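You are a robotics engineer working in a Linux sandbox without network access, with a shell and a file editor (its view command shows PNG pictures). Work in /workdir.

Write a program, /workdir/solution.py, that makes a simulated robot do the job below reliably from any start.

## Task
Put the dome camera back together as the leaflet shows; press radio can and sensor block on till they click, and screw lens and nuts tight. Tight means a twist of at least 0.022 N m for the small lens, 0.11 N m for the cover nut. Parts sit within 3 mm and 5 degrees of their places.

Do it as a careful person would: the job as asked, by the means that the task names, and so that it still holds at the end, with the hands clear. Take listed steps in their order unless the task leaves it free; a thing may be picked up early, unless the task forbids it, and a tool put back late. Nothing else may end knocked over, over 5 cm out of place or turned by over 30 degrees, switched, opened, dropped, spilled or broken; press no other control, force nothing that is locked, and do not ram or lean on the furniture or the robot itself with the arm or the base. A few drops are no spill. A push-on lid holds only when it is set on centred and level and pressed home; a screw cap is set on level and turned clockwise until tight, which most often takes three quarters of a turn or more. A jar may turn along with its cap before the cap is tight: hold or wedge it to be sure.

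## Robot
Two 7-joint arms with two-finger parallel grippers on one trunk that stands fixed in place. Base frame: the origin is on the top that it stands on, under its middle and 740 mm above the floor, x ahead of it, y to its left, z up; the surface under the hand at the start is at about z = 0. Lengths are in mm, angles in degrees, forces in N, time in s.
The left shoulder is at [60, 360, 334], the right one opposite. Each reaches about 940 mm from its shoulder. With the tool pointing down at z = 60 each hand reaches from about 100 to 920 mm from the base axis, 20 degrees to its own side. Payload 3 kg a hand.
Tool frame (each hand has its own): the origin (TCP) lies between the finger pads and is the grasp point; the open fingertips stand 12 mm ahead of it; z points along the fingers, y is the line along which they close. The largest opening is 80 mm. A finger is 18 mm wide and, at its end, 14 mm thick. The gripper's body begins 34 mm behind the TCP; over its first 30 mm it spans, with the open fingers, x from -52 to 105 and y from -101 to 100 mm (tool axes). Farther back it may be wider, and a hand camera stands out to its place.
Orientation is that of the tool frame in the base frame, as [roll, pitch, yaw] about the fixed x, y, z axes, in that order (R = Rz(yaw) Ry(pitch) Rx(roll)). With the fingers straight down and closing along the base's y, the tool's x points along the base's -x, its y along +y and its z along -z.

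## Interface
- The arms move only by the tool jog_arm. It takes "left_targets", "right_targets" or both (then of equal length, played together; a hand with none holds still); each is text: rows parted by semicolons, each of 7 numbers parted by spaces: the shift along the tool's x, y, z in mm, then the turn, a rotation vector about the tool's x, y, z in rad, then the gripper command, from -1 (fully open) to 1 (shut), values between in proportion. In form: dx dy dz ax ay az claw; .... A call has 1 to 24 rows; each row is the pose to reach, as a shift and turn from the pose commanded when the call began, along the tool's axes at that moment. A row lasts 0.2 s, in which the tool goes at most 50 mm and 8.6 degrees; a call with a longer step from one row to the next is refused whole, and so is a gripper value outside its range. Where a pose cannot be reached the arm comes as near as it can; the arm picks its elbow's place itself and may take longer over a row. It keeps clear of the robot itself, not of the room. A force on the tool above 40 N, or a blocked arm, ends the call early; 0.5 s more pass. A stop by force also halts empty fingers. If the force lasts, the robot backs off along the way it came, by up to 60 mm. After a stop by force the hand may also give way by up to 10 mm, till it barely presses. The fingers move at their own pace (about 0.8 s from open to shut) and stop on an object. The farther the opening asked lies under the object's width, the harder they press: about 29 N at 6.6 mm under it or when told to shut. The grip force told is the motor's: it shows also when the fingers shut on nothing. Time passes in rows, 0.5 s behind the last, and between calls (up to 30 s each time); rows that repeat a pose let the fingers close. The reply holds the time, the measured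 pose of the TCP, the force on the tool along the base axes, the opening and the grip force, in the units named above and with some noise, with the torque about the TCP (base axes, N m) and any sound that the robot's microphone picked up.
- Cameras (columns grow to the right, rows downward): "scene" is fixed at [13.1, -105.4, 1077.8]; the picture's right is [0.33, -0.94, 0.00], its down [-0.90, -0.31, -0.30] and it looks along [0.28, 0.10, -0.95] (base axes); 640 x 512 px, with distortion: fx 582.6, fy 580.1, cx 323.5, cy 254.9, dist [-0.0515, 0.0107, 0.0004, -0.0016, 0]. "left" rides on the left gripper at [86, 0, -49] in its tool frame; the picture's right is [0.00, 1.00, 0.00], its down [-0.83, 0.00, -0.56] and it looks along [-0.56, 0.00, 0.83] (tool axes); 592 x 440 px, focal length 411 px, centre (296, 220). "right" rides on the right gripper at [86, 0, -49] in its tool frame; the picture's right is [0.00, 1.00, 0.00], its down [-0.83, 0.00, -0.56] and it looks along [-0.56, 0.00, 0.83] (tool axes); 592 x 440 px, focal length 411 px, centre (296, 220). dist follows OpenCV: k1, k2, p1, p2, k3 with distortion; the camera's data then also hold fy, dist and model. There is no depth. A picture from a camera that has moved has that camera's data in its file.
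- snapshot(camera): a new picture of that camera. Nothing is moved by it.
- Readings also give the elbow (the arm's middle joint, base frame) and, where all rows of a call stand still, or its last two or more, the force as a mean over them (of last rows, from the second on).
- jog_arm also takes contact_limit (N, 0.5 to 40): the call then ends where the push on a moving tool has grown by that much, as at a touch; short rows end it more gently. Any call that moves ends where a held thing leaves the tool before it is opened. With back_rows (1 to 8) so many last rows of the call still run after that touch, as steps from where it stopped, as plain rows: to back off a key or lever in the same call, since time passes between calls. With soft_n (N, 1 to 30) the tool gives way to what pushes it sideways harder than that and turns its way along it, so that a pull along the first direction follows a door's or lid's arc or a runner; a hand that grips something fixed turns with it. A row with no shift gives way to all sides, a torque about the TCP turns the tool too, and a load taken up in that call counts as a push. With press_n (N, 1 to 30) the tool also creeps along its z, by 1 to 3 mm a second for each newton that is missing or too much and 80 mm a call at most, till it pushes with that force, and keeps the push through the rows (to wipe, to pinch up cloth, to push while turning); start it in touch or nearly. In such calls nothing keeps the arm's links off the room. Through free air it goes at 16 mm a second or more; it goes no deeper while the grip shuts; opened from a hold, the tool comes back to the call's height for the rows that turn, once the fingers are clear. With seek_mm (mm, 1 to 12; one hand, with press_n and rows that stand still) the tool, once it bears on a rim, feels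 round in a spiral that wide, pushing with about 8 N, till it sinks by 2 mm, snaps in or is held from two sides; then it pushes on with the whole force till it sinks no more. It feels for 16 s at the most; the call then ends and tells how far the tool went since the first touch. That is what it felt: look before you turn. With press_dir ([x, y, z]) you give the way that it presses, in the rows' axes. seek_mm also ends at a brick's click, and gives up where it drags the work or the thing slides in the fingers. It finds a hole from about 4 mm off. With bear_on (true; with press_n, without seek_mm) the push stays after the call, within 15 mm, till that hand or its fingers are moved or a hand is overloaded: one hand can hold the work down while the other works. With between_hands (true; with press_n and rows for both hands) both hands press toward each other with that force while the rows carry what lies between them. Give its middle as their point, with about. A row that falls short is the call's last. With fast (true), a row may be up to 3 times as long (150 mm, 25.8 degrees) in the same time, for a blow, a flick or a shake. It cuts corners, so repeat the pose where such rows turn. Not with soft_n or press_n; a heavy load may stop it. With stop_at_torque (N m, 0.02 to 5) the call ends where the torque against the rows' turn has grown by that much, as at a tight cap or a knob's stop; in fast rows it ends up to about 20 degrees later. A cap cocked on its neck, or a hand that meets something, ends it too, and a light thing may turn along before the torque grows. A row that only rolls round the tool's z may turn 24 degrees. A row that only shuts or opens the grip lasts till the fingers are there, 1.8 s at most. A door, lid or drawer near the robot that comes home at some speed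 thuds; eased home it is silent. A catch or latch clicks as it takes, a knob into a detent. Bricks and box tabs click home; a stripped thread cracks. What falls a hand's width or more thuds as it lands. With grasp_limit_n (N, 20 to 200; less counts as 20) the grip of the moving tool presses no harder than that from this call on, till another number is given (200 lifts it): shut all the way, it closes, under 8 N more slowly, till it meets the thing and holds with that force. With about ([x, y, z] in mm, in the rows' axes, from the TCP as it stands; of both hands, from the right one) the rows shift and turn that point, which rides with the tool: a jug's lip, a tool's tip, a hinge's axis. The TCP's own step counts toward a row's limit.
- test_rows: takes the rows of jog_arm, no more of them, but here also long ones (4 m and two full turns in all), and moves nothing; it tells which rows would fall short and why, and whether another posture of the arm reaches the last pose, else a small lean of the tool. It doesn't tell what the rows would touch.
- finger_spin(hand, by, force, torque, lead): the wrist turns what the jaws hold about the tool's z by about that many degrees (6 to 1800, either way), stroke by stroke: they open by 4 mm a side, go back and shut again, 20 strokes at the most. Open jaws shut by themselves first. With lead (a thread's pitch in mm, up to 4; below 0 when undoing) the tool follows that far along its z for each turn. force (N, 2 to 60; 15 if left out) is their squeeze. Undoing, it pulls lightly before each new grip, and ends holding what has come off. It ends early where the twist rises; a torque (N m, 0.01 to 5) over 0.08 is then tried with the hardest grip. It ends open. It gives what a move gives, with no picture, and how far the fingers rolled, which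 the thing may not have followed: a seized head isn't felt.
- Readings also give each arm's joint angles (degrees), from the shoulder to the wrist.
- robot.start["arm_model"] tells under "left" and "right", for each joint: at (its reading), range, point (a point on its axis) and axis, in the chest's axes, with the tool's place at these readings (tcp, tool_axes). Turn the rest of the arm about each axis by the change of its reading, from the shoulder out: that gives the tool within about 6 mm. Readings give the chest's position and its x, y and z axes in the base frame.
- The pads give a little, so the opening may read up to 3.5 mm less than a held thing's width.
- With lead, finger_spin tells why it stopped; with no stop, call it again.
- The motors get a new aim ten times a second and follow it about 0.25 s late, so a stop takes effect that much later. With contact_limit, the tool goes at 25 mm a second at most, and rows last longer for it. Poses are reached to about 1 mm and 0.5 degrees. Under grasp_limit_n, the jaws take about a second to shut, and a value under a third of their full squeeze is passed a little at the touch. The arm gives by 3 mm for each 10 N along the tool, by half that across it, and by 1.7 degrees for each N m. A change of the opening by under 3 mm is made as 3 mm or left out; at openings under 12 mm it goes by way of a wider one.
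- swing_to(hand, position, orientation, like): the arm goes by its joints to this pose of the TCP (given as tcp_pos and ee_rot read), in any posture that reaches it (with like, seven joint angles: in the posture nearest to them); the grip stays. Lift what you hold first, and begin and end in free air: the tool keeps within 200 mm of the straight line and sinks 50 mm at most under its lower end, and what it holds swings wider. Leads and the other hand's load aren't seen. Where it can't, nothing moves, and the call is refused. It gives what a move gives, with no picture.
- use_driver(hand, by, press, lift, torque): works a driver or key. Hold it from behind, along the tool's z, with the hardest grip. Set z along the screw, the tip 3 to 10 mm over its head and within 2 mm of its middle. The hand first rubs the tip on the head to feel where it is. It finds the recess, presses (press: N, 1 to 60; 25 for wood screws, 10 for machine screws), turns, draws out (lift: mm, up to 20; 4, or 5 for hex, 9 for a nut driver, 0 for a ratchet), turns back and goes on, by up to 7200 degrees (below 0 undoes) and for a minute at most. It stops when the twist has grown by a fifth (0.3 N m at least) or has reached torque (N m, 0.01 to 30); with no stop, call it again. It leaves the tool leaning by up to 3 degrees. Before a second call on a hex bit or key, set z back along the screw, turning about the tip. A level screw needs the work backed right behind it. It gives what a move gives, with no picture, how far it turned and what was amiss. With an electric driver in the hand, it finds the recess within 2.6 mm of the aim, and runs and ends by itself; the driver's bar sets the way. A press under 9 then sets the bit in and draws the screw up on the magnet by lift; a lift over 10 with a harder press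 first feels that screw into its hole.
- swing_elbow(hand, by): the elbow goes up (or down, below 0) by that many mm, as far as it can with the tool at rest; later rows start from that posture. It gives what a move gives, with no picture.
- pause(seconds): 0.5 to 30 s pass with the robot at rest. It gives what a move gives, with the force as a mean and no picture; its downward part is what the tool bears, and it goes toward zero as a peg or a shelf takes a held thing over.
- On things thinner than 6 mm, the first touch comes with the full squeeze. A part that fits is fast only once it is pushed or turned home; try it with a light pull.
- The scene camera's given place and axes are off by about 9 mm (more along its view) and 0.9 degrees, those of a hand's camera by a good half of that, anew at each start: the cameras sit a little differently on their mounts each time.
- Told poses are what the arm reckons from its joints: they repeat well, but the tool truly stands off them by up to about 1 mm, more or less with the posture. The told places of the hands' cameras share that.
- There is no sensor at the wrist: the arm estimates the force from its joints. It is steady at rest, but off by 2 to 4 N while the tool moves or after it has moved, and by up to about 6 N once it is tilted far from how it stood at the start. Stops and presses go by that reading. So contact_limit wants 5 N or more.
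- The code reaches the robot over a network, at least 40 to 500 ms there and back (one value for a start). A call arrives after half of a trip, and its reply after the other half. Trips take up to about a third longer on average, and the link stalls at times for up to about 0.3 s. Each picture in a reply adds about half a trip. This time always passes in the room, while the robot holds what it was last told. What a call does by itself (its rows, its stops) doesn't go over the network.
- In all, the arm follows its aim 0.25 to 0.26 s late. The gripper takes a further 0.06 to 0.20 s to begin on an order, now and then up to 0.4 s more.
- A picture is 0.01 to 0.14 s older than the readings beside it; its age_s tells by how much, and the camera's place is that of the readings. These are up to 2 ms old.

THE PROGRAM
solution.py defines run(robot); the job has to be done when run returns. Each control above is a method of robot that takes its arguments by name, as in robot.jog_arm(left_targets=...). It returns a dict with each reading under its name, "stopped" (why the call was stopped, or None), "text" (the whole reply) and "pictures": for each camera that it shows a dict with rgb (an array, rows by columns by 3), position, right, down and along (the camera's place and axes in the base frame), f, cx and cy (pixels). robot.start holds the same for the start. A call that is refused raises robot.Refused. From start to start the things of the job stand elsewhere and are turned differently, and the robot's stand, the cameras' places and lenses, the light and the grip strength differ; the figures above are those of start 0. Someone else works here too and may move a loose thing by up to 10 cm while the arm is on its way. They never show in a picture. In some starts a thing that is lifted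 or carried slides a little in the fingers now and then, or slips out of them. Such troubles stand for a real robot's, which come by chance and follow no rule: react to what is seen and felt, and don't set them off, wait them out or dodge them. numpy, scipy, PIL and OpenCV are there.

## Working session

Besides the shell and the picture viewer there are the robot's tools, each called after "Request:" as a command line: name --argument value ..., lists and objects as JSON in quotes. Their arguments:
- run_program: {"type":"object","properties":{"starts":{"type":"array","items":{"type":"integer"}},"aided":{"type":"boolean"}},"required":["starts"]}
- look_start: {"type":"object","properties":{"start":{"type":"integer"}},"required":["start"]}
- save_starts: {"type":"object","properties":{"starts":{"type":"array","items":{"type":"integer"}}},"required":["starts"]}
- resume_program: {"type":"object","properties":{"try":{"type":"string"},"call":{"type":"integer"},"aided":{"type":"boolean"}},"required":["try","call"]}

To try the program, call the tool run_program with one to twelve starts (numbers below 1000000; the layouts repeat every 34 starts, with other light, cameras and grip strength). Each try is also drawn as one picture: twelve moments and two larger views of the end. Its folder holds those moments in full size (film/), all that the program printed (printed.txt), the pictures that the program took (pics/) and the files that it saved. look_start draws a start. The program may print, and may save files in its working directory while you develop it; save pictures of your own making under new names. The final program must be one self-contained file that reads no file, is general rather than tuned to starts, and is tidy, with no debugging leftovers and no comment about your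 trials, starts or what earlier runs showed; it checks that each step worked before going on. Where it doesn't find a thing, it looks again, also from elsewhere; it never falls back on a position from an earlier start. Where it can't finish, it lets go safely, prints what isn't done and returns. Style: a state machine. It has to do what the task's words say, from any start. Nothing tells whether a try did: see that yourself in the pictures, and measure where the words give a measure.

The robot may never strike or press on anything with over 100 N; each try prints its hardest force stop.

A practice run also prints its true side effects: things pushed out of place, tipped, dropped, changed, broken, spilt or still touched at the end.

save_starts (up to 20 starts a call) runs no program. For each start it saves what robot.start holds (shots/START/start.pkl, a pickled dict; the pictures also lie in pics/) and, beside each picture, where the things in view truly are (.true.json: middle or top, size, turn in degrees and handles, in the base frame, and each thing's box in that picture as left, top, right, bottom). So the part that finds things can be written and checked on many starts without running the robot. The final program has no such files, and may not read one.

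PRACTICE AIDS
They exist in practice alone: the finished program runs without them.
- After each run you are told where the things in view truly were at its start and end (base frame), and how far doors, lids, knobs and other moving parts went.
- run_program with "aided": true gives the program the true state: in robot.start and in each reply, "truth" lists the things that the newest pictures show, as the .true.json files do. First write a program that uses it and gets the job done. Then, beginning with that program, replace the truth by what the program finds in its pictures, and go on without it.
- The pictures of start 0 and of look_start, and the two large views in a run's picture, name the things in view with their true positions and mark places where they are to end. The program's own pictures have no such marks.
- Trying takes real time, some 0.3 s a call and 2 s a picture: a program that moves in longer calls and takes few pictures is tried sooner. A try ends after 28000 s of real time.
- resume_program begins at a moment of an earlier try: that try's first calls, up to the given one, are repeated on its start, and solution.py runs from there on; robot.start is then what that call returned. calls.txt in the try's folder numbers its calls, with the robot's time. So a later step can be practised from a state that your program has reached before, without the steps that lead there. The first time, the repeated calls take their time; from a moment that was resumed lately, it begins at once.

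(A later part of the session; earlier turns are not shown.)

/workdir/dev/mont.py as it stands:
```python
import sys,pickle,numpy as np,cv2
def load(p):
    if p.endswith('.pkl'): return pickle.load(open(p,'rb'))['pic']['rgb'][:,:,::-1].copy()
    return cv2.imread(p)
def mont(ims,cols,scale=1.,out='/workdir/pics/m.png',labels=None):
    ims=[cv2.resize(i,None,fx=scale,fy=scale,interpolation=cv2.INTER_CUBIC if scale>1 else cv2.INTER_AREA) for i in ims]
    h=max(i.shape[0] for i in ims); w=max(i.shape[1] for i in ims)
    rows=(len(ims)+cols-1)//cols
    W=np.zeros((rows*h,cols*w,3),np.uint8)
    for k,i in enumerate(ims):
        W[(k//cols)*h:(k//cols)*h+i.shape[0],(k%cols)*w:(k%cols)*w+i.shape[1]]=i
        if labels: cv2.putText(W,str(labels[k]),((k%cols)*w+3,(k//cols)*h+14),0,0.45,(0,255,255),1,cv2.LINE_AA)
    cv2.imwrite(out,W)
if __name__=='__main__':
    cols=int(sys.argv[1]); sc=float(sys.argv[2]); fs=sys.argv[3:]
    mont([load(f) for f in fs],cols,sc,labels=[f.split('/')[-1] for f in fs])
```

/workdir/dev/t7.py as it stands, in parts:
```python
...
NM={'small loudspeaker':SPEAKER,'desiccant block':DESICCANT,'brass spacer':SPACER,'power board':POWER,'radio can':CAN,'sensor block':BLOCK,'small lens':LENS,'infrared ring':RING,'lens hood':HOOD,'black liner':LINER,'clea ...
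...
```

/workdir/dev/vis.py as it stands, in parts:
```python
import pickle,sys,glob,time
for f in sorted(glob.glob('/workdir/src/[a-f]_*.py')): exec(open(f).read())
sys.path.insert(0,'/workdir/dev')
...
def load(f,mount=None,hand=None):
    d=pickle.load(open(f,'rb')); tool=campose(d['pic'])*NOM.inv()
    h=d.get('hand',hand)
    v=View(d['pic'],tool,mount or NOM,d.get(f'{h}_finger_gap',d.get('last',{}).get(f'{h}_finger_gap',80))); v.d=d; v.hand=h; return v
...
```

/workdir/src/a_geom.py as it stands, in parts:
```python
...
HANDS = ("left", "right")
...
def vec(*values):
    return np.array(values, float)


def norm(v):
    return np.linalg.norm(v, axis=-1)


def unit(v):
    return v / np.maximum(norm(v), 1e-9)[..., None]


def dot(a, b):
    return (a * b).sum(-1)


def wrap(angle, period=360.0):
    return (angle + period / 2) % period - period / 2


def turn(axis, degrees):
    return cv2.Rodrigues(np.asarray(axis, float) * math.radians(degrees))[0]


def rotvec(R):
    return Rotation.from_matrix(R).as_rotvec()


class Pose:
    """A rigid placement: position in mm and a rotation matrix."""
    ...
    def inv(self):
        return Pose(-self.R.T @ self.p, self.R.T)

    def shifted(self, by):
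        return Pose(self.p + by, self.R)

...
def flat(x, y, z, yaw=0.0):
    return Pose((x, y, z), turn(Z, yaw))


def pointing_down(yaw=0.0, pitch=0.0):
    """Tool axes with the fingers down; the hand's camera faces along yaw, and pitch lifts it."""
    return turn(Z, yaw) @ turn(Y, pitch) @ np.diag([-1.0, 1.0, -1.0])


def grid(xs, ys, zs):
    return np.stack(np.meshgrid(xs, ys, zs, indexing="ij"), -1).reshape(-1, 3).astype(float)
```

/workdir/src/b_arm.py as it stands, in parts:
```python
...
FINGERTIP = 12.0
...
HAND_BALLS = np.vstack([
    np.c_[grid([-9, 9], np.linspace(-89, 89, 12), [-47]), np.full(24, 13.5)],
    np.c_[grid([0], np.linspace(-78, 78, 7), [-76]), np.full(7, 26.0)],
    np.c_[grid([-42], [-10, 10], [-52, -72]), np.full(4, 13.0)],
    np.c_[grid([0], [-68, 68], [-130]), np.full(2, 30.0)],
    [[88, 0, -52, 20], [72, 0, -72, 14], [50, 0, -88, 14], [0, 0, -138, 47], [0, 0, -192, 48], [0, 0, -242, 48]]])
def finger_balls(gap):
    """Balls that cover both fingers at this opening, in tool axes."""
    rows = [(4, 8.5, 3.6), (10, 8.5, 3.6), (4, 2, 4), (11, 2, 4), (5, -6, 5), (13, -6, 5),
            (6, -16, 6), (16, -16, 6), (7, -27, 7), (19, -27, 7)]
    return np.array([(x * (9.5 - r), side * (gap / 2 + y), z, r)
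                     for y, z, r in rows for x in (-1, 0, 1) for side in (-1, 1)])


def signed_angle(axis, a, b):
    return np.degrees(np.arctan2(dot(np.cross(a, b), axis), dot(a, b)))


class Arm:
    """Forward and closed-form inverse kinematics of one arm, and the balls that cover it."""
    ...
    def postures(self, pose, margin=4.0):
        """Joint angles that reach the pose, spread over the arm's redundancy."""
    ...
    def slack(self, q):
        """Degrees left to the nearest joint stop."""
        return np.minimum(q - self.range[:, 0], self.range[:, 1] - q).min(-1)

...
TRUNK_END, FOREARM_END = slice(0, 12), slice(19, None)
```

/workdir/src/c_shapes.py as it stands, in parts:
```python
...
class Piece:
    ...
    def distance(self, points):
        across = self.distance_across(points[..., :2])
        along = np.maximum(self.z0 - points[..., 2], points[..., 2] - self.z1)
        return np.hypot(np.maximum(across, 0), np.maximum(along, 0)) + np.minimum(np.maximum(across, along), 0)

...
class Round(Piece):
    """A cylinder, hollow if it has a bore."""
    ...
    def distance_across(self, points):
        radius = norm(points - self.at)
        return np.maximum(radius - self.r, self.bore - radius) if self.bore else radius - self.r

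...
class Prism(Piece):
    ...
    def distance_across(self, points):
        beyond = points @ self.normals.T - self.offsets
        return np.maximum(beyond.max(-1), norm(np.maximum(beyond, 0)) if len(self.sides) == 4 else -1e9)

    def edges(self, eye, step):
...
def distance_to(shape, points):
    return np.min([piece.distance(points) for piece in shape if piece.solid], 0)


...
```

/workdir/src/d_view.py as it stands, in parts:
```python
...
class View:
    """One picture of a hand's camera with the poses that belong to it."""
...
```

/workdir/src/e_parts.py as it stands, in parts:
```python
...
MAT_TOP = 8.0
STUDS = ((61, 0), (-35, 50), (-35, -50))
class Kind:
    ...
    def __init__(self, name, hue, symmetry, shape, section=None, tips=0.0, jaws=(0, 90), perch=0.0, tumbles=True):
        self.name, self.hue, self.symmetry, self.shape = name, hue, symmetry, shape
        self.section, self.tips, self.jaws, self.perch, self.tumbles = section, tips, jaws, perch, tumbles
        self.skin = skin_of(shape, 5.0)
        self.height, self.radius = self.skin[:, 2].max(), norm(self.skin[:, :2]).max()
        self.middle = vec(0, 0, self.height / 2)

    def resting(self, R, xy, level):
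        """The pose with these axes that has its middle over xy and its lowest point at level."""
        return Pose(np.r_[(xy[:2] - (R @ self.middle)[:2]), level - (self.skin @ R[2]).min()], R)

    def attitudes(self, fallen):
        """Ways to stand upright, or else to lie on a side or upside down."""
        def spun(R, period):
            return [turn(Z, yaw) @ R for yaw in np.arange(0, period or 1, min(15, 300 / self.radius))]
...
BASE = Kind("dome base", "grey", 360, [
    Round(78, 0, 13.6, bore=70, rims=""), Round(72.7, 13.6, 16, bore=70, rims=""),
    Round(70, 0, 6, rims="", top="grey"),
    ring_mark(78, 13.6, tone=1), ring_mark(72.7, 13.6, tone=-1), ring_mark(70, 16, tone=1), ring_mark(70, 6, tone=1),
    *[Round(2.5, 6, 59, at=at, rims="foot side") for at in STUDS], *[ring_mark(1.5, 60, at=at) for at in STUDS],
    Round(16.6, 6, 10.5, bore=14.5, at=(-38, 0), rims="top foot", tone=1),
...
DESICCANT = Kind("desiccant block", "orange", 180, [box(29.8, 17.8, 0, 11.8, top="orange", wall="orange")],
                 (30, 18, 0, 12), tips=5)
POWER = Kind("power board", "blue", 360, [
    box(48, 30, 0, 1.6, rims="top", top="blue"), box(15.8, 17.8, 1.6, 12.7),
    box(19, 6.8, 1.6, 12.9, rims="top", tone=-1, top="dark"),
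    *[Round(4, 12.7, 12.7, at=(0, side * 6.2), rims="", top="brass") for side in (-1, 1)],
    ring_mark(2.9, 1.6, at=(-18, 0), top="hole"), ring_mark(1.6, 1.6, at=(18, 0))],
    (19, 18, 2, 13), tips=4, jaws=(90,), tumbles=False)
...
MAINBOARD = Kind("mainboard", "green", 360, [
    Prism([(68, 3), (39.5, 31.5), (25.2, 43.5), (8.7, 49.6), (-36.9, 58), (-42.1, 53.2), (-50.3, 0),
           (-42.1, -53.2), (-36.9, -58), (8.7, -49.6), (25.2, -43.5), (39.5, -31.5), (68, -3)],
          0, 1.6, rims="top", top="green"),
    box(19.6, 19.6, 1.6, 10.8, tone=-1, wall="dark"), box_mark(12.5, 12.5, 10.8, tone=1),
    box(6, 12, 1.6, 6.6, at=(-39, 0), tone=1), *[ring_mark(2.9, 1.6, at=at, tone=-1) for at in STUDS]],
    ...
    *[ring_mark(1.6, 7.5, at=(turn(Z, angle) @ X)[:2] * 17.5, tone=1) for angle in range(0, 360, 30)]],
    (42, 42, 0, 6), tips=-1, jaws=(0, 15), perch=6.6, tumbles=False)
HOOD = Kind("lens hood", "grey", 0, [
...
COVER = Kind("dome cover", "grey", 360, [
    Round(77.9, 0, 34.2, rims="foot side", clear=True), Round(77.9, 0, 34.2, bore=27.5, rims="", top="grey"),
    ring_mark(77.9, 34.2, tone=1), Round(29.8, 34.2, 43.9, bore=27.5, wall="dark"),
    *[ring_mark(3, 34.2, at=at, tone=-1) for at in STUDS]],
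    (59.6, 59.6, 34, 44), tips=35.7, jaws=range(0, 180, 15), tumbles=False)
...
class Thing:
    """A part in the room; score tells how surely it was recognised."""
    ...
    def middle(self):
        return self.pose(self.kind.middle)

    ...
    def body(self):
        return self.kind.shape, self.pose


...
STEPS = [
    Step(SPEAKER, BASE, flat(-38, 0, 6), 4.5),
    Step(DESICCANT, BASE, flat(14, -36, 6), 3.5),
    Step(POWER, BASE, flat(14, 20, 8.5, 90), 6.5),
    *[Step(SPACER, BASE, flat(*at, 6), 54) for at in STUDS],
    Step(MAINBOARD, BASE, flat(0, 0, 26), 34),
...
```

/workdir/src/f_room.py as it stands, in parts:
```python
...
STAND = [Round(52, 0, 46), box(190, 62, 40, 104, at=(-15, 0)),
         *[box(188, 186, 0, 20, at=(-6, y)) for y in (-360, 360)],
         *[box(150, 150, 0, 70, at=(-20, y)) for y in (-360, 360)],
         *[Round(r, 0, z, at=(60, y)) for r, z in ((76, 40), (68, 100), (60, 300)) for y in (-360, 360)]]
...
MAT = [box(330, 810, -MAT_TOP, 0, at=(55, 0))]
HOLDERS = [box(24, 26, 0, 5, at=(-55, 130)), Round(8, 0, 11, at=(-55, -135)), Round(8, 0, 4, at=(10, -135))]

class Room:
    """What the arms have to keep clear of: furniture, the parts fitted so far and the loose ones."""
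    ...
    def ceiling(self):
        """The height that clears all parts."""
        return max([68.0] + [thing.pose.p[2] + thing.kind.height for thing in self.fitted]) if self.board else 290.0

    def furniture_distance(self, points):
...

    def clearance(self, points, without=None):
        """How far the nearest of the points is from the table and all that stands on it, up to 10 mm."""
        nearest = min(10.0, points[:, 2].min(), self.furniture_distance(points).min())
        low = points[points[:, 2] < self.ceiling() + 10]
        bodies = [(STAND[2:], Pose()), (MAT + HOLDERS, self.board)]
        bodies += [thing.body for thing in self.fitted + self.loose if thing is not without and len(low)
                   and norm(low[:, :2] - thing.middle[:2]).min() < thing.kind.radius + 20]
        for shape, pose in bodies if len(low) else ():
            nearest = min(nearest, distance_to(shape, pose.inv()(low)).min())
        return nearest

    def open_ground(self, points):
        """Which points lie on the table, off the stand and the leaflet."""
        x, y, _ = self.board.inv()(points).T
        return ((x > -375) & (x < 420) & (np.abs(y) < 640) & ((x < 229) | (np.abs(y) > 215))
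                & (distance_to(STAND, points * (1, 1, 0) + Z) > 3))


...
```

```bash
cd /workdir/src; cat > g_drive.py <<'E'


# ---------------------------------------------------------------- driving the robot

FULL_GAP = 80.0
GAZE = unit(vec(-0.5624, 0, 0.8269))
GIVEN_MOUNT = Pose((86, 0, -49), np.c_[Y, np.cross(GAZE, Y), GAZE])


class Setback(Exception):
    """A step did not go as planned."""


def camera_pose(picture):
    axes = np.c_[picture["right"], picture["down"], picture["along"]]
    return Pose(picture["position"], Rotation.from_matrix(axes).as_matrix())


def aimed_at(target, distance, R):
    """The tool pose with these axes whose camera looks at the target from that distance."""
    return Pose(target - R @ (distance * GAZE + GIVEN_MOUNT.p), R)


class Body:
    """The robot with its newest readings."""

    def __init__(self, robot):
        self.robot, self.reading = robot, robot.start
        chest = Pose(self.reading["chest position"], np.array(self.reading["chest axes"]).T)
        self.hands = [Hand(self, name, Arm(self.reading["arm_model"][name], chest)) for name in HANDS]

    def other(self, hand):
        return self.hands[hand is self.hands[0]]

    def call(self, control, **arguments):
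        """Runs a control and tells why it was stopped, if it was."""
        try:
            self.reading = getattr(self.robot, control)(**arguments)
        except self.robot.Refused as refusal:
            raise Setback(f"{control} was refused: {refusal}") from None
        return self.reading["stopped"]

    def picture(self, camera):
        return self.robot.snapshot(camera=camera)["pictures"][camera]

    def overview(self):
        """The scene camera's picture, freed of its distortion."""
        picture = self.picture("scene")
        given, ideal = (np.array([[picture["f"], 0, picture["cx"]], [0, fy, picture["cy"]], [0, 0, 1]])
                        for fy in (picture.get("fy", picture["f"]), picture["f"]))
        rgb = cv2.undistort(picture["rgb"], given, np.array(picture.get("dist", np.zeros(5)), float), None, ideal)
        return View({**picture, "rgb": rgb}, camera_pose(picture), Pose(), FULL_GAP)


class Hand:
    """One arm with its gripper and camera. held is the part in the fingers, posed in tool axes.

    offset shifts the places told with this hand's pictures into the frame that both hands share.
    """

    def __init__(self, body, name, arm):
        self.body, self.name, self.arm = body, name, arm
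        self.mount, self.cast, self.offset = GIVEN_MOUNT, np.zeros(2), np.zeros(3)
        self.opening, self.held = FULL_GAP, None
        self.biases, self.bias = [], np.zeros(3)

    def read(self, key):
        return np.array(self.body.reading[f"{self.name}_{key}"], float)

    @property
    def pose(self):
        R = Rotation.from_euler("xyz", self.read("ee_rot"), degrees=True).as_matrix()
        return Pose(self.read("tcp_pos") + self.bias + self.offset, R)

    @property
    def q(self):
        return self.read("joint angles")

    @property
    def gap(self):
        return float(self.read("finger_gap"))

    def jog(self, steps, **options):
        """Goes through the steps, each a Pose in the tool's present axes."""
        claw = 1 - 2 * self.opening / FULL_GAP
        rows = "; ".join(" ".join(f"{value:.4f}" for value in (*step.p, *rotvec(step.R), claw)) for step in steps)
        return self.body.call("jog_arm", **{f"{self.name}_targets": rows}, **options)

    def move(self, goal, stride=40.0, **options):
        """Goes straight to the goal; tells why it stopped short, if it did."""
        change = self.pose.inv() * goal
        spin = rotvec(change.R)
        count = max(1, math.ceil(max(norm(change.p) / stride, math.degrees(norm(spin)) / 8)))
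        count = count if count <= 24 or norm(change.p) > 24 * 45 else 24
        shares = np.arange(1, count + 1) / count
        return self.jog([Pose(share * change.p, cv2.Rodrigues(share * spin)[0]) for share in shares], **options)

    def go(self, goal, stride=40.0, **options):
        stopped = self.move(goal, stride, **options)
        if stopped:
            raise Setback(f"the {self.name} hand was stopped: {stopped}")

    def grip(self, opening, **options):
        self.opening = float(np.clip(opening, 0, FULL_GAP))
        self.jog([Pose()], **options)

    def swing(self, q):
        pose = self.arm.pose(q)
        stopped = self.body.call("swing_to", hand=self.name, position=pose.p.tolist(), like=np.asarray(q).tolist(),
                                 orientation=Rotation.from_matrix(pose.R).as_euler("xyz", degrees=True).tolist())
        if stopped:
            raise Setback(f"the {self.name} arm was stopped: {stopped}")

    def look(self):
        self.body.call("pause", seconds=0.5)
        picture = self.body.picture(self.name)
        tool = camera_pose(picture) * GIVEN_MOUNT.inv()
        self.biases.append(tool.p - self.read("tcp_pos"))
        self.bias = np.median(self.biases, 0)
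        return View(picture, tool.shifted(self.offset), self.mount, self.gap, self.cast)
E
cat > h_plan.py <<'E'


# ---------------------------------------------------------------- moving through the room

PARKED = vec(35, -40, 0, 85, 0, 100, 0)
ASIDE = vec(0, -40, 0, 100, 0, 90, 0)
HEADROOM = 12.0
ARM_SPACING = 36.0


def outfit(gap, held=None):
    """Balls over the hand, its fingers and the Thing that they hold, in tool axes."""
    balls = [HAND_BALLS, finger_balls(gap)]
    if held:
        skin = held.pose(held.kind.skin[::1 + len(held.kind.skin) // 60])
        balls.append(np.c_[skin, np.full(len(skin), 2.0)])
    return np.vstack(balls)


def placed_balls(pose, balls):
    return np.c_[pose(balls[:, :3]), balls[:, 3]]


class Pilot:
    """Finds postures and ways that keep clear of the room and of the robot itself, and takes them."""

    def __init__(self, body, room):
        self.body, self.room, self.refused = body, room, []

    def leeway(self, hand, q, balls, other_q=PARKED, airborne=True):
        """The least room that is left at each posture; an airborne hand has to stay above all parts."""
        centres, radii = hand.arm.balls(q, balls)
        others, other_radii = self.body.other(hand).arm.balls(other_q)
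        high = slice(7, None if airborne else len(radii) - len(balls))
        return np.minimum.reduce([
            (self.room.furniture_distance(centres[:, 7:]) - radii[7:]).min(1),
            (centres[:, high, 2] - radii[high]).min(1) - self.room.ceiling(),
            ball_gaps(centres[:, 10:], radii[10:], others, other_radii) - ARM_SPACING,
            ball_gaps(centres[:, FOREARM_END], radii[FOREARM_END], centres[:, TRUNK_END], radii[TRUNK_END])])

    def posture(self, hand, pose):
        """(cost, joint angles) of the easiest free posture for the pose, or None."""
        q = hand.arm.postures(pose)
        cost = (np.abs(q[:, 2]) + np.abs(q[:, 4]) + 8 * np.maximum(0, 15 - hand.arm.slack(q))
                + 0.15 * np.abs(q - hand.q).max(1, initial=0))
        for refused in self.refused:
            cost += 300 * (np.abs(q - refused).max(1, initial=0) < 20)
        easiest = np.argsort(cost)[:48:2]
        if not len(easiest):
            return None
        leeway = self.leeway(hand, q[easiest], HAND_BALLS, airborne=False)
        cost = np.where(leeway > 4, cost[easiest] + 4 * np.maximum(0, 30 - leeway), np.inf)
        return (cost.min(), q[easiest][cost.argmin()]) if np.isfinite(cost.min()) else None

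    def nearest_posture(self, hand, pose, like, balls):
        q = hand.arm.postures(pose)
        q = q[np.argsort(np.abs(q - like).sum(1))[:8]]
        if len(q):
            q = q[(np.abs(q - like).max(1) < 75) & (self.leeway(hand, q, balls) > 3)]
        return q[0] if len(q) else None

    def above(self, pose, balls, up=Z):
        """The pose drawn back along up until the balls clear all parts."""
        lowest = (pose(balls[:, :3])[:, 2] - balls[:, 3]).min()
        return pose.shifted(up * max(0.0, self.room.ceiling() + HEADROOM - lowest) / up[2])

    def rise(self, hand, up=Z):
        pose = hand.pose
        goal = self.above(pose, outfit(hand.gap, hand.held), up)
        if norm(goal.p - pose.p) > 3:
            hand.go(goal, stride=25 if hand.held else 40)

    def route(self, hand, goal):
        """Postures that lead to the goal by free, straight moves of the joints."""
        balls, other_q, start = outfit(hand.gap, hand.held), self.body.other(hand).q, hand.q

        def free(a, b):
            leeway = self.leeway(hand, np.linspace(a, b, 3 + int(np.abs(a - b).max() / 4)), balls, other_q)
            return leeway.min() > min(8, leeway[0] - 1, leeway[-1] - 1)

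        if free(start, goal):
            return [goal]
        chance = np.random.default_rng(len(self.refused))
        for spread in np.linspace(0, 55, 250):
            via = start + chance.uniform(0.2, 0.8) * (goal - start) + vec(0, -14, 0, -10, 0, 8, 0) + spread * chance.normal(size=7)
            if hand.arm.slack(via) > 8 and self.leeway(hand, via, balls, other_q)[0] > 15 and free(start, via) and free(via, goal):
                return [via, goal]
        raise Setback(f"the {hand.name} arm finds no free way")

    def swing(self, hand, q):
        if np.abs(hand.q - q).max() > 0.3:
            self.rise(hand)
            for posture in self.route(hand, q):
                hand.swing(posture)

    def travel(self, hand, q):
        """Parks the other arm and takes this one to the posture."""
        other = self.body.other(hand)
        if np.abs(other.q - PARKED).max() > 8:
            self.swing(other, PARKED)
        try:
            self.swing(hand, q)
        except Setback:
            self.refused.append(q)
            raise

    def viewpoint(self, hands, target, distance, yaws=range(0, 360, 30), pitches=(34, 20, 48, 6)):
        """(hand, posture) that best looks at the target, or None; the first yaw and pitch are preferred."""
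        options = [(2 * abs(pitch - pitches[0]) + 0.3 * abs(wrap(yaw - yaws[0], 180)), hand, yaw, pitch)
                   for hand in hands for yaw in yaws for pitch in pitches]
        best_cost, best = np.inf, None
        for penalty, hand, yaw, pitch in sorted(options, key=lambda option: option[0]):
            pose = aimed_at(target, distance, pointing_down(yaw, pitch))
            found = penalty < best_cost and self.posture(hand, pose)
            if found and penalty + found[0] < best_cost and self.leeway(hand, found[1], outfit(FULL_GAP))[0] > 4:
                best_cost, best = penalty + found[0], (hand, found[1])
        return best


def ball_gaps(centres, radii, others, other_radii):
    squares = dot(centres, centres)[:, :, None] + dot(others, others)[:, None] - 2 * centres @ others.transpose(0, 2, 1)
    return (np.sqrt(np.maximum(squares, 0)) - radii[:, None] - other_radii).min((1, 2))


# ---------------------------------------------------------------- choosing grasps

PICK_PLAY, RELEASE_PLAY = 14.0, 7.0
PITCHES = (0, 12, -12, 24, -24, 36, 48)
LEVEL_ENOUGH = 4.0


class Station:
    """A tool pose near the work, with the free pose above it and the posture there."""

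    def __init__(self, cost, pose, hover, q):
        self.cost, self.pose, self.hover, self.q = cost, pose, hover, q

    @property
    def up(self):
        return unit(self.hover.p - self.pose.p + 1e-3 * Z)


class Plan:
    """How one hand takes a part and where it puts it: in its place (direct), or down on the mat for a better grasp."""

    def __init__(self, hand, thing, width, pick, put, direct):
        self.hand, self.thing, self.width, self.pick, self.put, self.direct = hand, thing, width, pick, put, direct


class Grasps:
    def __init__(self, pilot):
        self.pilot, self.room, self.hands = pilot, pilot.room, pilot.body.hands

    def station(self, hand, pose, gap, thing, held=None):
        """A Station at the pose if the hand fits there with this opening; thing itself is no obstacle."""
        clearance = self.room.clearance(placed_balls(pose, outfit(gap)), without=thing)
        found = clearance > 0.2 and self.pilot.posture(hand, pose)
        if not found:
            return None
        balls, closing = outfit(gap, held), pose.R[:, 1]
        hover = self.pilot.above(pose, balls, unit(Z - closing * closing[2]))
        q = self.pilot.nearest_posture(hand, hover, found[1], balls)
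        return None if q is None else Station(found[0] + 8 * max(0.0, 4 - clearance), pose, hover, q)

    def direct(self, thing, goal, hands):
        """The best Plan that takes an upright part straight to the goal, or None."""
        kind, best = thing.kind, None
        upright = flat(*thing.pose.p, thing.pose.yaw)
        for hand in hands:
            puts = {}
            for jaw, width in kind.closings(kind.jaws):
                grip = Pose((0, 0, kind.tips + FINGERTIP), pointing_down(jaw - 90))
                pick = self.station(hand, upright * grip, width + PICK_PLAY, thing)
                for spin in range(0, 360, kind.symmetry or 15) if pick else ():
                    key = (jaw + spin) % 360, width
                    if key not in puts:
                        puts[key] = self.station(hand, goal * flat(0, 0, 0, spin) * grip, width + RELEASE_PLAY, thing,
                                                 Thing(kind, grip.inv()))
                    put = puts[key]
                    cost = pick.cost + put.cost + 0.1 * np.abs(pick.q - put.q).max() if put else np.inf
                    if cost < (best[0] if best else np.inf):
                        best = cost, Plan(hand, thing, width, pick, put, True)
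        return best and best[1]

    def holds(self, thing):
        """(cost, tool pose, width, pitch for setting down) for ways to take a part however it lies, best first."""
        kind, pose, found = thing.kind, thing.pose, []
        if not kind.symmetry and pose.tilt > LEVEL_ENOUGH:
            pose = pose * flat(0, 0, 0, math.degrees(math.atan2(pose.R[2, 1], pose.R[2, 0])))
        for jaw, width in kind.closings(kind.jaws if kind.stepped else (0, 90)):
            closing = pose.R @ turn(Z, jaw) @ X
            slope = math.degrees(math.asin(closing[2]))
            if abs(slope) > 36:
                continue
            level = pointing_down(math.degrees(math.atan2(closing[1], closing[0])) - 90) @ turn(X, -np.clip(slope, -14, 14))
            lean = float(signed_angle(level[:, 1], -level[:, 2], pose.R[:, 2] - level[:, 1] * (level[:, 1] @ pose.R[:, 2])))
            for pitch in PITCHES:
                setting = float(np.clip(wrap(pitch - lean), min(PITCHES), max(PITCHES)))
                left = abs(wrap(pitch - lean) - setting)
                tool = (left < 22 or pose.tilt > 135) and self.seat_pads(thing, level @ turn(Y, pitch), width, setting - pitch)
                if tool:
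                    found.append((0.8 * abs(pitch) + 0.4 * abs(setting) + 3 * left + 3 * abs(slope), tool, width, setting))
        return sorted(found, key=lambda hold: hold[0])

    def seat_pads(self, thing, R, width, swivel):
        """The tool pose with these axes that has most of the part between the pads and keeps the fingertips off
        the ground, both now and after the hand has pitched by swivel; None if there is none."""
        kind, (_, _, z0, z1) = thing.kind, thing.kind.section
        spine = thing.pose(np.linspace((0, 0, z0), (0, 0, z1), 15))
        tcps = spine.mean(0) + grid([0, -3, 3, -6, 6], [0], np.arange(3, -17, -1.0)) @ R.T
        local = (spine - tcps[:, None]) @ R
        overlap = (z1 - z0) * np.mean((np.abs(local[..., 0]) < 8) & (np.abs(local[..., 2] - 1) < 10.5), 1)
        outer = (width + PICK_PLAY) / 2 + 14
        tips = tcps[:, None] + grid([-9, 9], [-outer, -width / 2, width / 2, outer], [FINGERTIP]) @ R.T
        upright = R @ turn(Y, swivel) @ R.T
        fits = (self.room.ground_distance(tips).min(1) > 1.2) & (overlap > min(4, (z1 - z0) / 2))
        fits &= (tips @ upright[2]).min(1) > (thing.pose(kind.skin) @ upright[2]).min() + 1
        if kind.stepped:
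            fits &= thing.pose.inv()(tips)[..., 2].min(1) > z0 + 0.8
        merit = np.where(fits, overlap - 0.25 * norm(local.mean(1)), -np.inf)
        return Pose(tcps[merit.argmax()], R) if fits.any() else None

    def setting_down(self, hand, held, width, pitch, thing):
        """The Station for setting the held part down on a free spot of the mat, or None."""
        for spot in self.room.free_spots(held.kind.radius, thing)[:6]:
            stations = []
            for yaw in range(0, 360, 30):
                R = pointing_down(yaw, pitch)
                pose = held.kind.resting(R @ held.pose.R, spot, MAT_TOP) * held.pose.inv()
                stations.append(self.station(hand, pose, width + PICK_PLAY, thing, held))
            if any(stations):
                return min(filter(None, stations), key=lambda station: station.cost)
        return None

    def fetch(self, thing, hands):
        """The best Plan that takes a part as it lies and stands it up on the mat, or None."""
        picks = []
        for penalty, tool, width, setting in self.holds(thing):
            if picks and penalty > min(pick[0] for pick in picks):
                break
            for hand in hands:
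                pick = self.station(hand, tool, width + PICK_PLAY, thing)
                picks += [(penalty + pick.cost, hand, pick, width, setting)] if pick else []
        for _, hand, pick, width, setting in sorted(picks, key=lambda pick: pick[0])[:5]:
            put = self.setting_down(hand, Thing(thing.kind, pick.pose.inv() * thing.pose), width, setting, thing)
            if put:
                return Plan(hand, thing, width, pick, put, False)
        return None

    def plan(self, thing, goal, hands):
        level = thing.pose.tilt < LEVEL_ENOUGH
        return (level and self.direct(thing, goal, hands)) or self.fetch(thing, hands)
E
python3 - <<'E'
import re
p='e_parts.py'; s=open(p).read()
s=s.replace('''        self.middle = vec(0, 0, self.height / 2)
''','''        self.middle = vec(0, 0, self.height / 2)
        self.stepped = bool(section) and self.radius > math.hypot(*section[:2]) / 2 + 1 or symmetry == 0 and bool(
            section) and self.radius > section[0] / 2 + 1

    def closings(self, jaws):
        """(direction, width) for closing on the section along these directions, or any if it is round."""
        directions = sorted({(jaw + back) % 360 for jaw in jaws for back in (0, 180)}) if self.symmetry else range(0, 360, 15)
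        return [(jaw, self.section[jaw % 180 == 90]) for jaw in directions]
''')
s=s.replace('''(42, 42, 0, 6), tips=-1, jaws=(0, 15),''','''(42, 42, 0, 6), tips=-1, jaws=range(0, 180, 15),''')
open(p,'w').write(s)
p='f_room.py'; s=open(p).read()
s=s.replace('''HOLDERS = [box(24, 26, 0, 5, at=(-55, 130)), Round(8, 0, 11, at=(-55, -135)), Round(8, 0, 4, at=(10, -135))]''','''HOLDERS = [box(24, 26, 0, 5, at=(-55, 130)), Round(8, 0, 11, at=(-55, -135)), Round(8, 0, 4, at=(10, -135)),
           *[Round(5, 0, 10, at=(39 + y, 264 - x)) for x, y in STUDS]]''')
a=s.index('    def clearance('); b=s.index('    def open_ground')
s=s[:a]+'''    def ground_distance(self, points):
        return np.minimum(points[..., 2], distance_to(MAT + HOLDERS, self.board.inv()(points)))

    def clearance(self, balls, without=None):
        """How far the nearest of the balls is from the table and all that stands on it, up to 10 mm."""
        nearest = min(10.0, (self.furniture_distance(balls[:, :3]) - balls[:, 3]).min())
        low = balls[balls[:, 2] - balls[:, 3] < self.ceiling() + 10]
        if not len(low):
            return nearest
        points, radii = low[:, :3], low[:, 3]
        bodies = [(STAND[2:], Pose())]
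        bodies += [thing.body for thing in self.fitted + self.loose if thing is not without
                   and (norm(points[:, :2] - thing.middle[:2]) - radii).min() < thing.kind.radius + 20]
        distances = [self.ground_distance(points)] + [distance_to(shape, pose.inv()(points)) for shape, pose in bodies]
        return min(nearest, (np.min(distances, 0) - radii).min())

    def free_spots(self, radius, without):
        """Spots on the mat with room for a part and the fingers, those in easy reach of both hands first."""
        spots = self.board(grid(np.arange(-100, 220, 12), np.arange(-400, 400, 12), [1]))
        local = self.board.inv()(spots)
        room = np.minimum(distance_to(HOLDERS, local), 25 - MAT[0].distance_across(local[:, :2]) - 10)
        for thing in self.fitted + self.loose:
            if thing is not without:
                room = np.minimum(room, norm(spots[:, :2] - thing.middle[:2]) - thing.kind.radius)
        cost = norm(spots[:, :2] - (self.board.p[0] + 140, 0)) + 6 * np.maximum(0, radius + 40 - room)
        chosen = []
        for index in np.argsort(cost):
            if room[index] > radius + 20 and all(norm(spots[index] - spot) > 35 for spot in chosen):
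                chosen.append(spots[index])
            if len(chosen) == 6:
                break
        return chosen

'''+s[b:]
open(p,'w').write(s)
E
cd ../dev; sed -i 's#src/\[a-f\]_\*.py#src/[a-h]_*.py#' vis.py
cat > t8.py <<'E'
from vis import *
import json,os
from t7 import NM
class FakeRobot:
    Refused=Exception
    def __init__(s,st): s.start=st
def layout(s):
    st=pickle.load(open(f'../shots/{s}/start.pkl','rb')); T={}
    for f in glob.glob(f'../shots/{s}/**/*.true.json',recursive=True):
        d=json.load(open(f)); d=d if isinstance(d,list) else d.get('things',d)
        for t in d: T[t['name'],tuple(t['centre'])]=t
    return st,list(T.values())
def thing_of(t,board):
    K=NM[t['name']]; yaw=t['yaw']+{POWER:180,COVER:90,DESICCANT:90}.get(K,0)
    if K is MAINBOARD: yaw=-90
    c=np.array(t['centre']); R=turn(Z,yaw)
    if t['tilt']:
        l=board.inv()(c); out=-X if l[0]<-80 and abs(l[1])<390 else (Y*np.sign(l[1]) if abs(l[1])>380 else X)
        R=turn(np.cross(Z,out),t['tilt'])@R
    th=Thing(K,K.resting(R,c,t['foot_top_z'][0]+(3 if K is POWER and t['tilt'] else 0)))
    if K is MAINBOARD: th.pose=th.pose.shifted(vec(0,9,0))
    return th
def world(s):
    st,T=layout(s); body=Body(FakeRobot(st)); room=Room()
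    c=[t for t in T if t['name']=='camera mainboard'][0]['centre']; room.board=flat(c[0]-39,c[1]-255,8)
    room.fitted=[Thing(BASE,room.board)]; room.loose=[thing_of(t,room.board) for t in T if t['name'] in NM]
    return body,room
if __name__=='__main__':
  for s in map(int,sys.argv[1:]):
    try: body,room=world(s)
    except IndexError: print(s,'no mainboard'); continue
    G=Grasps(Pilot(body,room)); o=''; t0=time.time()
    for step in STEPS:
        host=[t for t in room.fitted if t.kind is step.host][0]; goal=host.pose*step.place
        th=[t for t in room.loose if t.kind is step.kind]
        if th:
            p=G.plan(th[0],goal,body.hands)
            if not p: o+=f' [{step.kind.name} NONE {th[0].middle.round()} t{th[0].pose.tilt:.0f}]'
            elif p.direct: o+=' '+p.hand.name[0]
            else: o+=f' ({step.kind.name[:5]} {p.hand.name[0]} t{th[0].pose.tilt:.0f} c{p.pick.cost:.0f})'
            room.loose.remove(th[0])
        else: o+=' -'
        room.fitted.append(Thing(step.kind,goal))
    print(s,round(time.time()-t0),o,flush=True)
E
ls ../shots/0 ../shots/0/pics; python3 t8.py 0 5 23
```

```text
../shots/0:
pics
start.pkl

../shots/0/pics:
000_left.json
000_left.png
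000_left.true.json
000_right.json
000_right.png
000_right.true.json
000_scene.json
000_scene.png
000_scene.true.json
0 5  r [desiccant block NONE [184. 299.  12.] t23] [power board NONE [230. 241.  21.] t10] r r [brass spacer NONE [211. 405.  18.] t0] r l r l l l r r l l - -
5 4  l r [power board NONE [ 174. -254.   15.] t11] r r r r l l l l l l l l [cover nut NONE [ 181. -125.    6.] t41] - -
23 4  l [desiccant block NONE [174. 324.  16.] t90] [power board NONE [175. 142.  14.] t17] l [brass spacer NONE [171.  71.   4.] t90] r r l l r l l l r r l - -
```

```bash
cd /workdir/dev; cat > t9.py <<'E'
from t8 import *
body,room=world(int(sys.argv[1])); G=Grasps(Pilot(body,room))
th=[t for t in room.loose if sys.argv[2] in t.kind.name][int(sys.argv[3])]
print(th.middle, np.array(room.free_spots(th.kind.radius,th)))
H=G.holds(th); print(len(H))
for pen,tool,w,setting in H[:14]:
    o=f'{pen:.0f} {tool.p} z{tool.R[:,2]} set {setting:.0f} clr {room.clearance(placed_balls(tool,outfit(w+14)),th):.1f}'
    for h in body.hands:
        q=h.arm.postures(tool); lw=G.pilot.leeway(h,q,HAND_BALLS,airborne=False) if len(q) else [-99]
        o+=f' | {len(q)} {max(lw):.0f} {bool(G.pilot.posture(h,tool))} {bool(G.station(h,tool,w+14,th))}'
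    print(o)
E
python3 t9.py 0 desi 0; python3 t9.py 0 power 0; python3 t9.py 23 spacer 1
```

```text
[184.   299.    12.03] []
18
54 [177.39 300.64  24.74] z[ 0.16  0.18 -0.97] set 17 clr -43.5 | 0 -99 False False | 14 -79 False False
54 [177.39 300.64  24.74] z[ 0.16  0.18 -0.97] set -17 clr 4.9 | 0 -99 False False | 22 -33 False False
56 [177.45 297.14  24.74] z[ 0.17 -0.18 -0.97] set 16 clr -41.2 | 0 -99 False False | 21 -77 False False
56 [177.45 297.14  24.74] z[ 0.17 -0.18 -0.97] set -16 clr -41.2 | 0 -99 False False | 21 -77 False False
59 [179.9  298.5   24.46] z[ 0.31  0.04 -0.95] set -5 clr -6.0 | 0 -99 False False | 22 -60 False False
59 [179.9  298.5   24.46] z[ 0.31  0.04 -0.95] set 5 clr -45.6 | 0 -99 False False | 9 -85 False False
60 [179.88 299.36  24.46] z[ 0.31 -0.03 -0.95] set -4 clr -48.3 | 0 -99 False False | 23 -93 False False
60 [179.88 299.36  24.46] z[ 0.31 -0.03 -0.95] set 4 clr -48.3 | 0 -99 False False | 23 -93 False False
69 [179.95 298.32  24.83] z[ 0.45 -0.11 -0.89] set -7 clr -45.7 | 0 -99 False False | 10 -99 False False
69 [179.95 298.32  24.83] z[ 0.45 -0.11 -0.89] set 7 clr -16.9 | 0 -99 False False | 23 -99 False False
71 [179.93 299.54  24.83] z[ 0.45  0.12 -0.89] set -8 clr -52.7 | 0 -99 False False | 29 -93 False False
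71 [179.93 299.54  24.83] z[ 0.45  0.12 -0.89] set 8 clr -52.7 | 0 -99 False False | 29 -93 False False
81 [179.34 299.26  25.68] z[ 0.01 -0.31 -0.95] set -24 clr -27.9 | 0 -99 False False | 18 -68 False False
86 [179.6  299.54  25.75] z[ 0.56  0.26 -0.78] set 20 clr -58.3 | 14 -60 False False | 38 -96 False False
[230.   241.    20.51] []
14
30 [231.71 241.22  30.41] z[-0.17 -0.02 -0.99] set 1 clr 6.0 | 30 71 True True | 24 35 True True
30 [231.71 241.22  30.41] z[-0.17 -0.02 -0.99] set -1 clr 6.0 | 29 71 True True | 14 35 True True
44 [231.33 245.2   31.45] z[-0.2   0.18 -0.96] set -11 clr 6.0 | 23 77 True False | 23 41 True True
44 [231.33 245.2   31.45] z[-0.2   0.18 -0.96] set 11 clr 6.0 | 23 77 True False | 13 41 True True
45 [232.46 237.29  31.45] z[-0.14 -0.23 -0.96] set 13 clr 6.0 | 42 66 True True | 22 30 True True
45 [232.46 237.29  31.45] z[-0.14 -0.23 -0.96] set -13 clr 6.0 | 36 66 True True | 11 30 True True
58 [231.95 242.68  32.95] z[-0.21  0.38 -0.9 ] set -23 clr 6.9 | 19 77 True True | 37 52 True True
58 [231.95 242.68  32.95] z[-0.21  0.38 -0.9 ] set 23 clr 6.9 | 19 77 True True | 21 52 True True
59 [232.35 239.88  32.95] z[-0.1  -0.42 -0.9 ] set 25 clr 6.9 | 44 51 True True | 18 15 True True
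63 [232.25 239.46  32.05] z[-0.1  -0.42 -0.9 ] set -24 clr 6.0 | 34 51 True True | 8 15 True True
72 [232.3  240.27  32.99] z[-0.22  0.56 -0.8 ] set 35 clr 6.7 | 34 98 True True | 71 62 True True
73 [232.02 242.3   32.99] z[-0.05 -0.6  -0.8 ] set 37 clr 6.7 | 44 32 True True | 14 -8 False False
87 [232.56 237.89  32.53] z[-0.22  0.72 -0.66] set 47 clr 6.5 | 35 106 True True | 74 70 True True
92 [231.59 243.9   31.87] z[-0.01 -0.75 -0.66] set 48 clr 5.9 | 45 18 True True | 0 -99 False False
[171.    71.     4.28] []
1
92 [163.71  71.    16.15] z[ 0.41  0.   -0.91] set 48 clr 2.4 | 102 14 True False | 32 -4 False False
```

```bash
cd /workdir/dev; python3 - <<'E'
p='../src/c_shapes.py'; s=open(p).read()
s=s.replace('''        return np.maximum(beyond.max(-1), norm(np.maximum(beyond, 0)) if len(self.sides) == 4 else -1e9)
''','''        farthest = beyond.max(-1)
        return np.where(farthest > 0, norm(np.maximum(beyond, 0)), farthest) if len(self.sides) == 4 else farthest
''')
open(p,'w').write(s)
E
sed -i 's/H\[:14\]/H[int(sys.argv[4]):]/' t9.py; python3 t9.py 0 desi 0 13;  python3 t8.py $(seq 0 16) > o1.txt & python3 t8.py $(seq 17 33) > o2.txt; wait; cat o1.txt o2.txt | sed -E 's/ [lr-]\b//g'
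```

```text
[184.   299.    12.03] [[440.  -7.   9.]
 [440.  41.   9.]
 [404. -19.   9.]
 [476.  77.   9.]
 [476. -19.   9.]
 [368. 161.   9.]]
18
86 [179.6  299.54  25.75] z[ 0.56  0.26 -0.78] set 20 clr -58.3 | 14 -60 False False | 38 -96 False False
127 [181.04 297.85  23.36] z[-0.16  0.44 -0.89] set -24 clr -1.7 | 19 34 True False | 37 -2 False False
127 [181.15 300.49  24.25] z[-0.14 -0.44 -0.89] set -24 clr -17.1 | 27 -21 False False | 15 -57 False False
156 [184.72 294.71  22.95] z[-0.45  0.61 -0.65] set 48 clr -16.2 | 35 34 True False | 44 -2 False False
156 [185.43 304.57  24.24] z[-0.43 -0.63 -0.65] set 48 clr -2.3 | 6 -3 False False | 0 -99 False False
0 5  [desiccant block NONE [184. 299.  12.] t23] (power t10 c21) (brass t0 c48) - -
1 6  (desic t0 c32) (power t0 c12) (cover t0 c134) - -
2 4  (desic t24 c117) [power board NONE [194. 274.  14.] t0] [brass spacer NONE [174. 218.   4.] t90] - -
3 5  [power board NONE [170. 234.   6.] t0] (brass t0 c80) - -
4 5  (desic t36 c41) - -
5 4  [power board NONE [ 174.254.   15.] t11] (cover t41 c16) - -
6 4  (desic t0 c52) (power t11 c36) (brass t90 c240) - -
7 5  (power t0 c90) (brass t0 c56) (cover t0 c72) - -
8 7  (desic t0 c294) [power board NONE [169.  96.   6.] t0] (brass t0 c85) (brass t0 c70) (brass t0 c21) (cover t0 c69) - -
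9 5  (power t13 c363) - -
10 7  [power board NONE [183. 250.  16.] t15] (brass t0 c21) (small t0 c26) - -
11 4  (power t0 c275) (brass t90 c234) (lens  t25 c108) (cover t0 c86) - -
12 5  (power t0 c115) (brass t0 c121) - -
13 5  (power t0 c272) - -
14 6  (brass t0 c40) - -
15 6  (power t10 c11) (brass t0 c71) - -
16 5  (desic t0 c214) [power board NONE [ 158.244.    6.] t0] (brass t0 c78) - - - (cover t20 c22) (cover t0 c54)
17 4  [desiccant block NONE [98. 80.  6.] t0] (power t15 c78) [brass spacer NONE [  95.250.   10.] t0] (cover t90 c406) - -
18 5  [desiccant block NONE [166. 324.   6.] t0] (power t0 c150) - -
19 5  [desiccant block NONE [173.94.   6.] t0] (power t12 c36) [brass spacer NONE [170.19.   4.] t90] (senso t0 c120) - -
20 6  (power t12 c32) (brass t0 c132) (brass t0 c59) - -
21 5  (desic t0 c272) (power t13 c76) (cover t19 c26) - -
22 4  (desic t0 c26) - -
23 4  [desiccant block NONE [174. 324.  16.] t90] (power t17 c53) [brass spacer NONE [171.  71.   4.] t90] - -
24 5  [desiccant block NONE [ 121.113.    6.] t0] - [cover nut NONE [123.10.   7.] t0] -
25 5  (cover t0 c73) - -
26 6  [desiccant block NONE [171.40.  10.] t90] (power t15 c27) (radio t0 c90) (cover t0 c74) - -
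27 5  [power board NONE [181. 226.  15.] t13] - -
28 4  (desic t0 c34) (power t9 c23) (lens  t33 c88) - -
29 5  (desic t0 c296) (power t10 c215) - -
30 4  (desic t0 c48) [power board NONE [131.34.  15.] t17] (brass t0 c154) - -
31 5  (desic t0 c309) [power board NONE [167. 238.  14.] t10] [brass spacer NONE [175. 147.   4.] t90] (cover t0 c57) - -
32 6  [desiccant block NONE [ 179.287.   11.] t19] (cover t0 c79) - -
33 6  (power t13 c41) (brass t0 c47) (brass t0 c38) (cover t20 c48) - -
```

```bash
cd /workdir/dev; cat > t10.py <<'E'
from t8 import *
CASES=[(0,'desi'),(2,'power'),(2,'spacer'),(3,'power'),(5,'power'),(8,'power'),(10,'power'),(16,'power'),(17,'desi'),(17,'spacer'),(18,'desi'),(19,'desi'),(19,'spacer'),(23,'desi'),(23,'spacer'),(24,'desi'),(24,'nut'),(26,'desi'),(27,'power'),(30,'power'),(31,'power'),(31,'spacer'),(32,'desi')]
for s,n in CASES:
    body,room=world(s); G=Grasps(Pilot(body,room))
    for th in [t for t in room.loose if n in t.kind.name]:
        if th.middle[0]>200: continue
        t0=time.time()
        if G.fetch(th,body.hands):
            if len(sys.argv)>1: print(s,n,'ok',round(time.time()-t0,1))
            continue
        H=G.holds(th); c=[0,0,0,0]; best=(-99,)
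        for pen,tool,w,setting in H:
            cl=room.clearance(placed_balls(tool,outfit(w+14)),th); c[0]+=cl>0.2
            for h in body.hands:
                q=h.arm.postures(tool); lw=max(G.pilot.leeway(h,q,HAND_BALLS,airborne=False)) if len(q) else -99
                c[1]+=cl>0.2 and lw>4; c[2]+=cl>0.2 and bool(G.pilot.posture(h,tool)); c[3]+=bool(G.station(h,tool,w+14,th))
                if min(cl,lw)>best[0]: best=(round(min(cl,lw)),round(cl),round(lw),h.name,tool.R[:,2].round(2))
        print(s,n,th.middle.round(),'t%.0f yaw %.0f'%(th.pose.tilt,th.pose.yaw),len(H),np.array(c),best)
E
python3 t10.py
```

```text
0 desi [184. 299.  12.] t23 yaw -44 18 [1 0 0 0] (-2, -2, 34, 'left', array([-0.16,  0.44, -0.89]))
2 power [194. 274.  14.] t0 yaw -131 14 [0 0 0 0] (-2, 0, -2, 'left', array([-0.39, -0.44, -0.81]))
2 spacer [174. 218.   4.] t90 yaw 91 1 [1 0 0 0] (0, 2, 0, 'left', array([ 0.41,  0.  , -0.91]))
3 power [170. 234.   6.] t0 yaw -95 0 [0 0 0 0] (-99,)
5 power [ 174. -254.   15.] t11 yaw 152 14 [2 2 2 0] (7, 7, 13, 'right', array([-0.63,  0.4 , -0.67]))
8 power [169.  96.   6.] t0 yaw 79 0 [0 0 0 0] (-99,)
10 power [183. 250.  16.] t15 yaw 53 14 [0 0 0 0] (-12, -8, -12, 'left', array([ 0.49,  0.36, -0.79]))
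16 power [ 158. -244.    6.] t0 yaw 115 14 [6 1 1 0] (4, 4, 22, 'right', array([ 0.31, -0.67, -0.67]))
17 desi [98. 80.  6.] t0 yaw -31 28 [1 0 0 0] (2, 2, 4, 'left', array([-0.11, -0.18, -0.98]))
17 spacer [  95. -250.   10.] t0 yaw -86 168 [18  4  4  0] (3, 3, 3, 'right', array([-0.49, -0.33, -0.81]))
18 desi [166. 324.   6.] t0 yaw -97 14 [3 1 1 0] (0, 0, 11, 'left', array([-0.4 ,  0.05, -0.91]))
19 desi [173. -94.   6.] t0 yaw 62 6 [0 0 0 0] (-1, -1, 43, 'right', array([ 0.18, -0.1 , -0.98]))
19 spacer [170. -19.   4.] t90 yaw -86 1 [0 0 0 0] (-26, -26, -26, 'left', array([ 0.41,  0.  , -0.91]))
23 desi [174. 324.  16.] t90 yaw -56 0 [0 0 0 0] (-99,)
23 spacer [171.  71.   4.] t90 yaw 85 1 [1 1 1 0] (2, 2, 14, 'left', array([ 0.41,  0.  , -0.91]))
24 desi [ 121. -113.    6.] t0 yaw 43 6 [0 0 0 0] (-1, -1, 16, 'right', array([ 0.54,  0.51, -0.67]))
24 nut [123. -10.   7.] t0 yaw -154 89 [0 0 0 0] (-3, -3, -2, 'right', array([-0.21,  0.01, -0.98]))
26 desi [171. -40.  10.] t90 yaw 96 2 [0 0 0 0] (-12, -12, -11, 'right', array([ 0.41, -0.1 , -0.91]))
27 power [181. 226.  15.] t13 yaw -128 14 [6 1 1 0] (9, 9, 15, 'left', array([ 0.56,  0.51, -0.66]))
30 power [131. -34.  15.] t17 yaw -105 14 [0 0 0 0] (-16, -16, -16, 'left', array([ 0.36,  0.67, -0.65]))
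31 power [167. 238.  14.] t10 yaw -121 14 [4 1 1 0] (8, 8, 13, 'left', array([ 0.47,  0.58, -0.66]))
31 spacer [175. 147.   4.] t90 yaw 94 1 [1 2 2 0] (2, 2, 11, 'right', array([ 0.41,  0.  , -0.91]))
32 desi [ 179. -287.   11.] t19 yaw -173 24 [3 2 2 0] (2, 2, 11, 'right', array([ 0.  , -0.04, -1.  ]))
```

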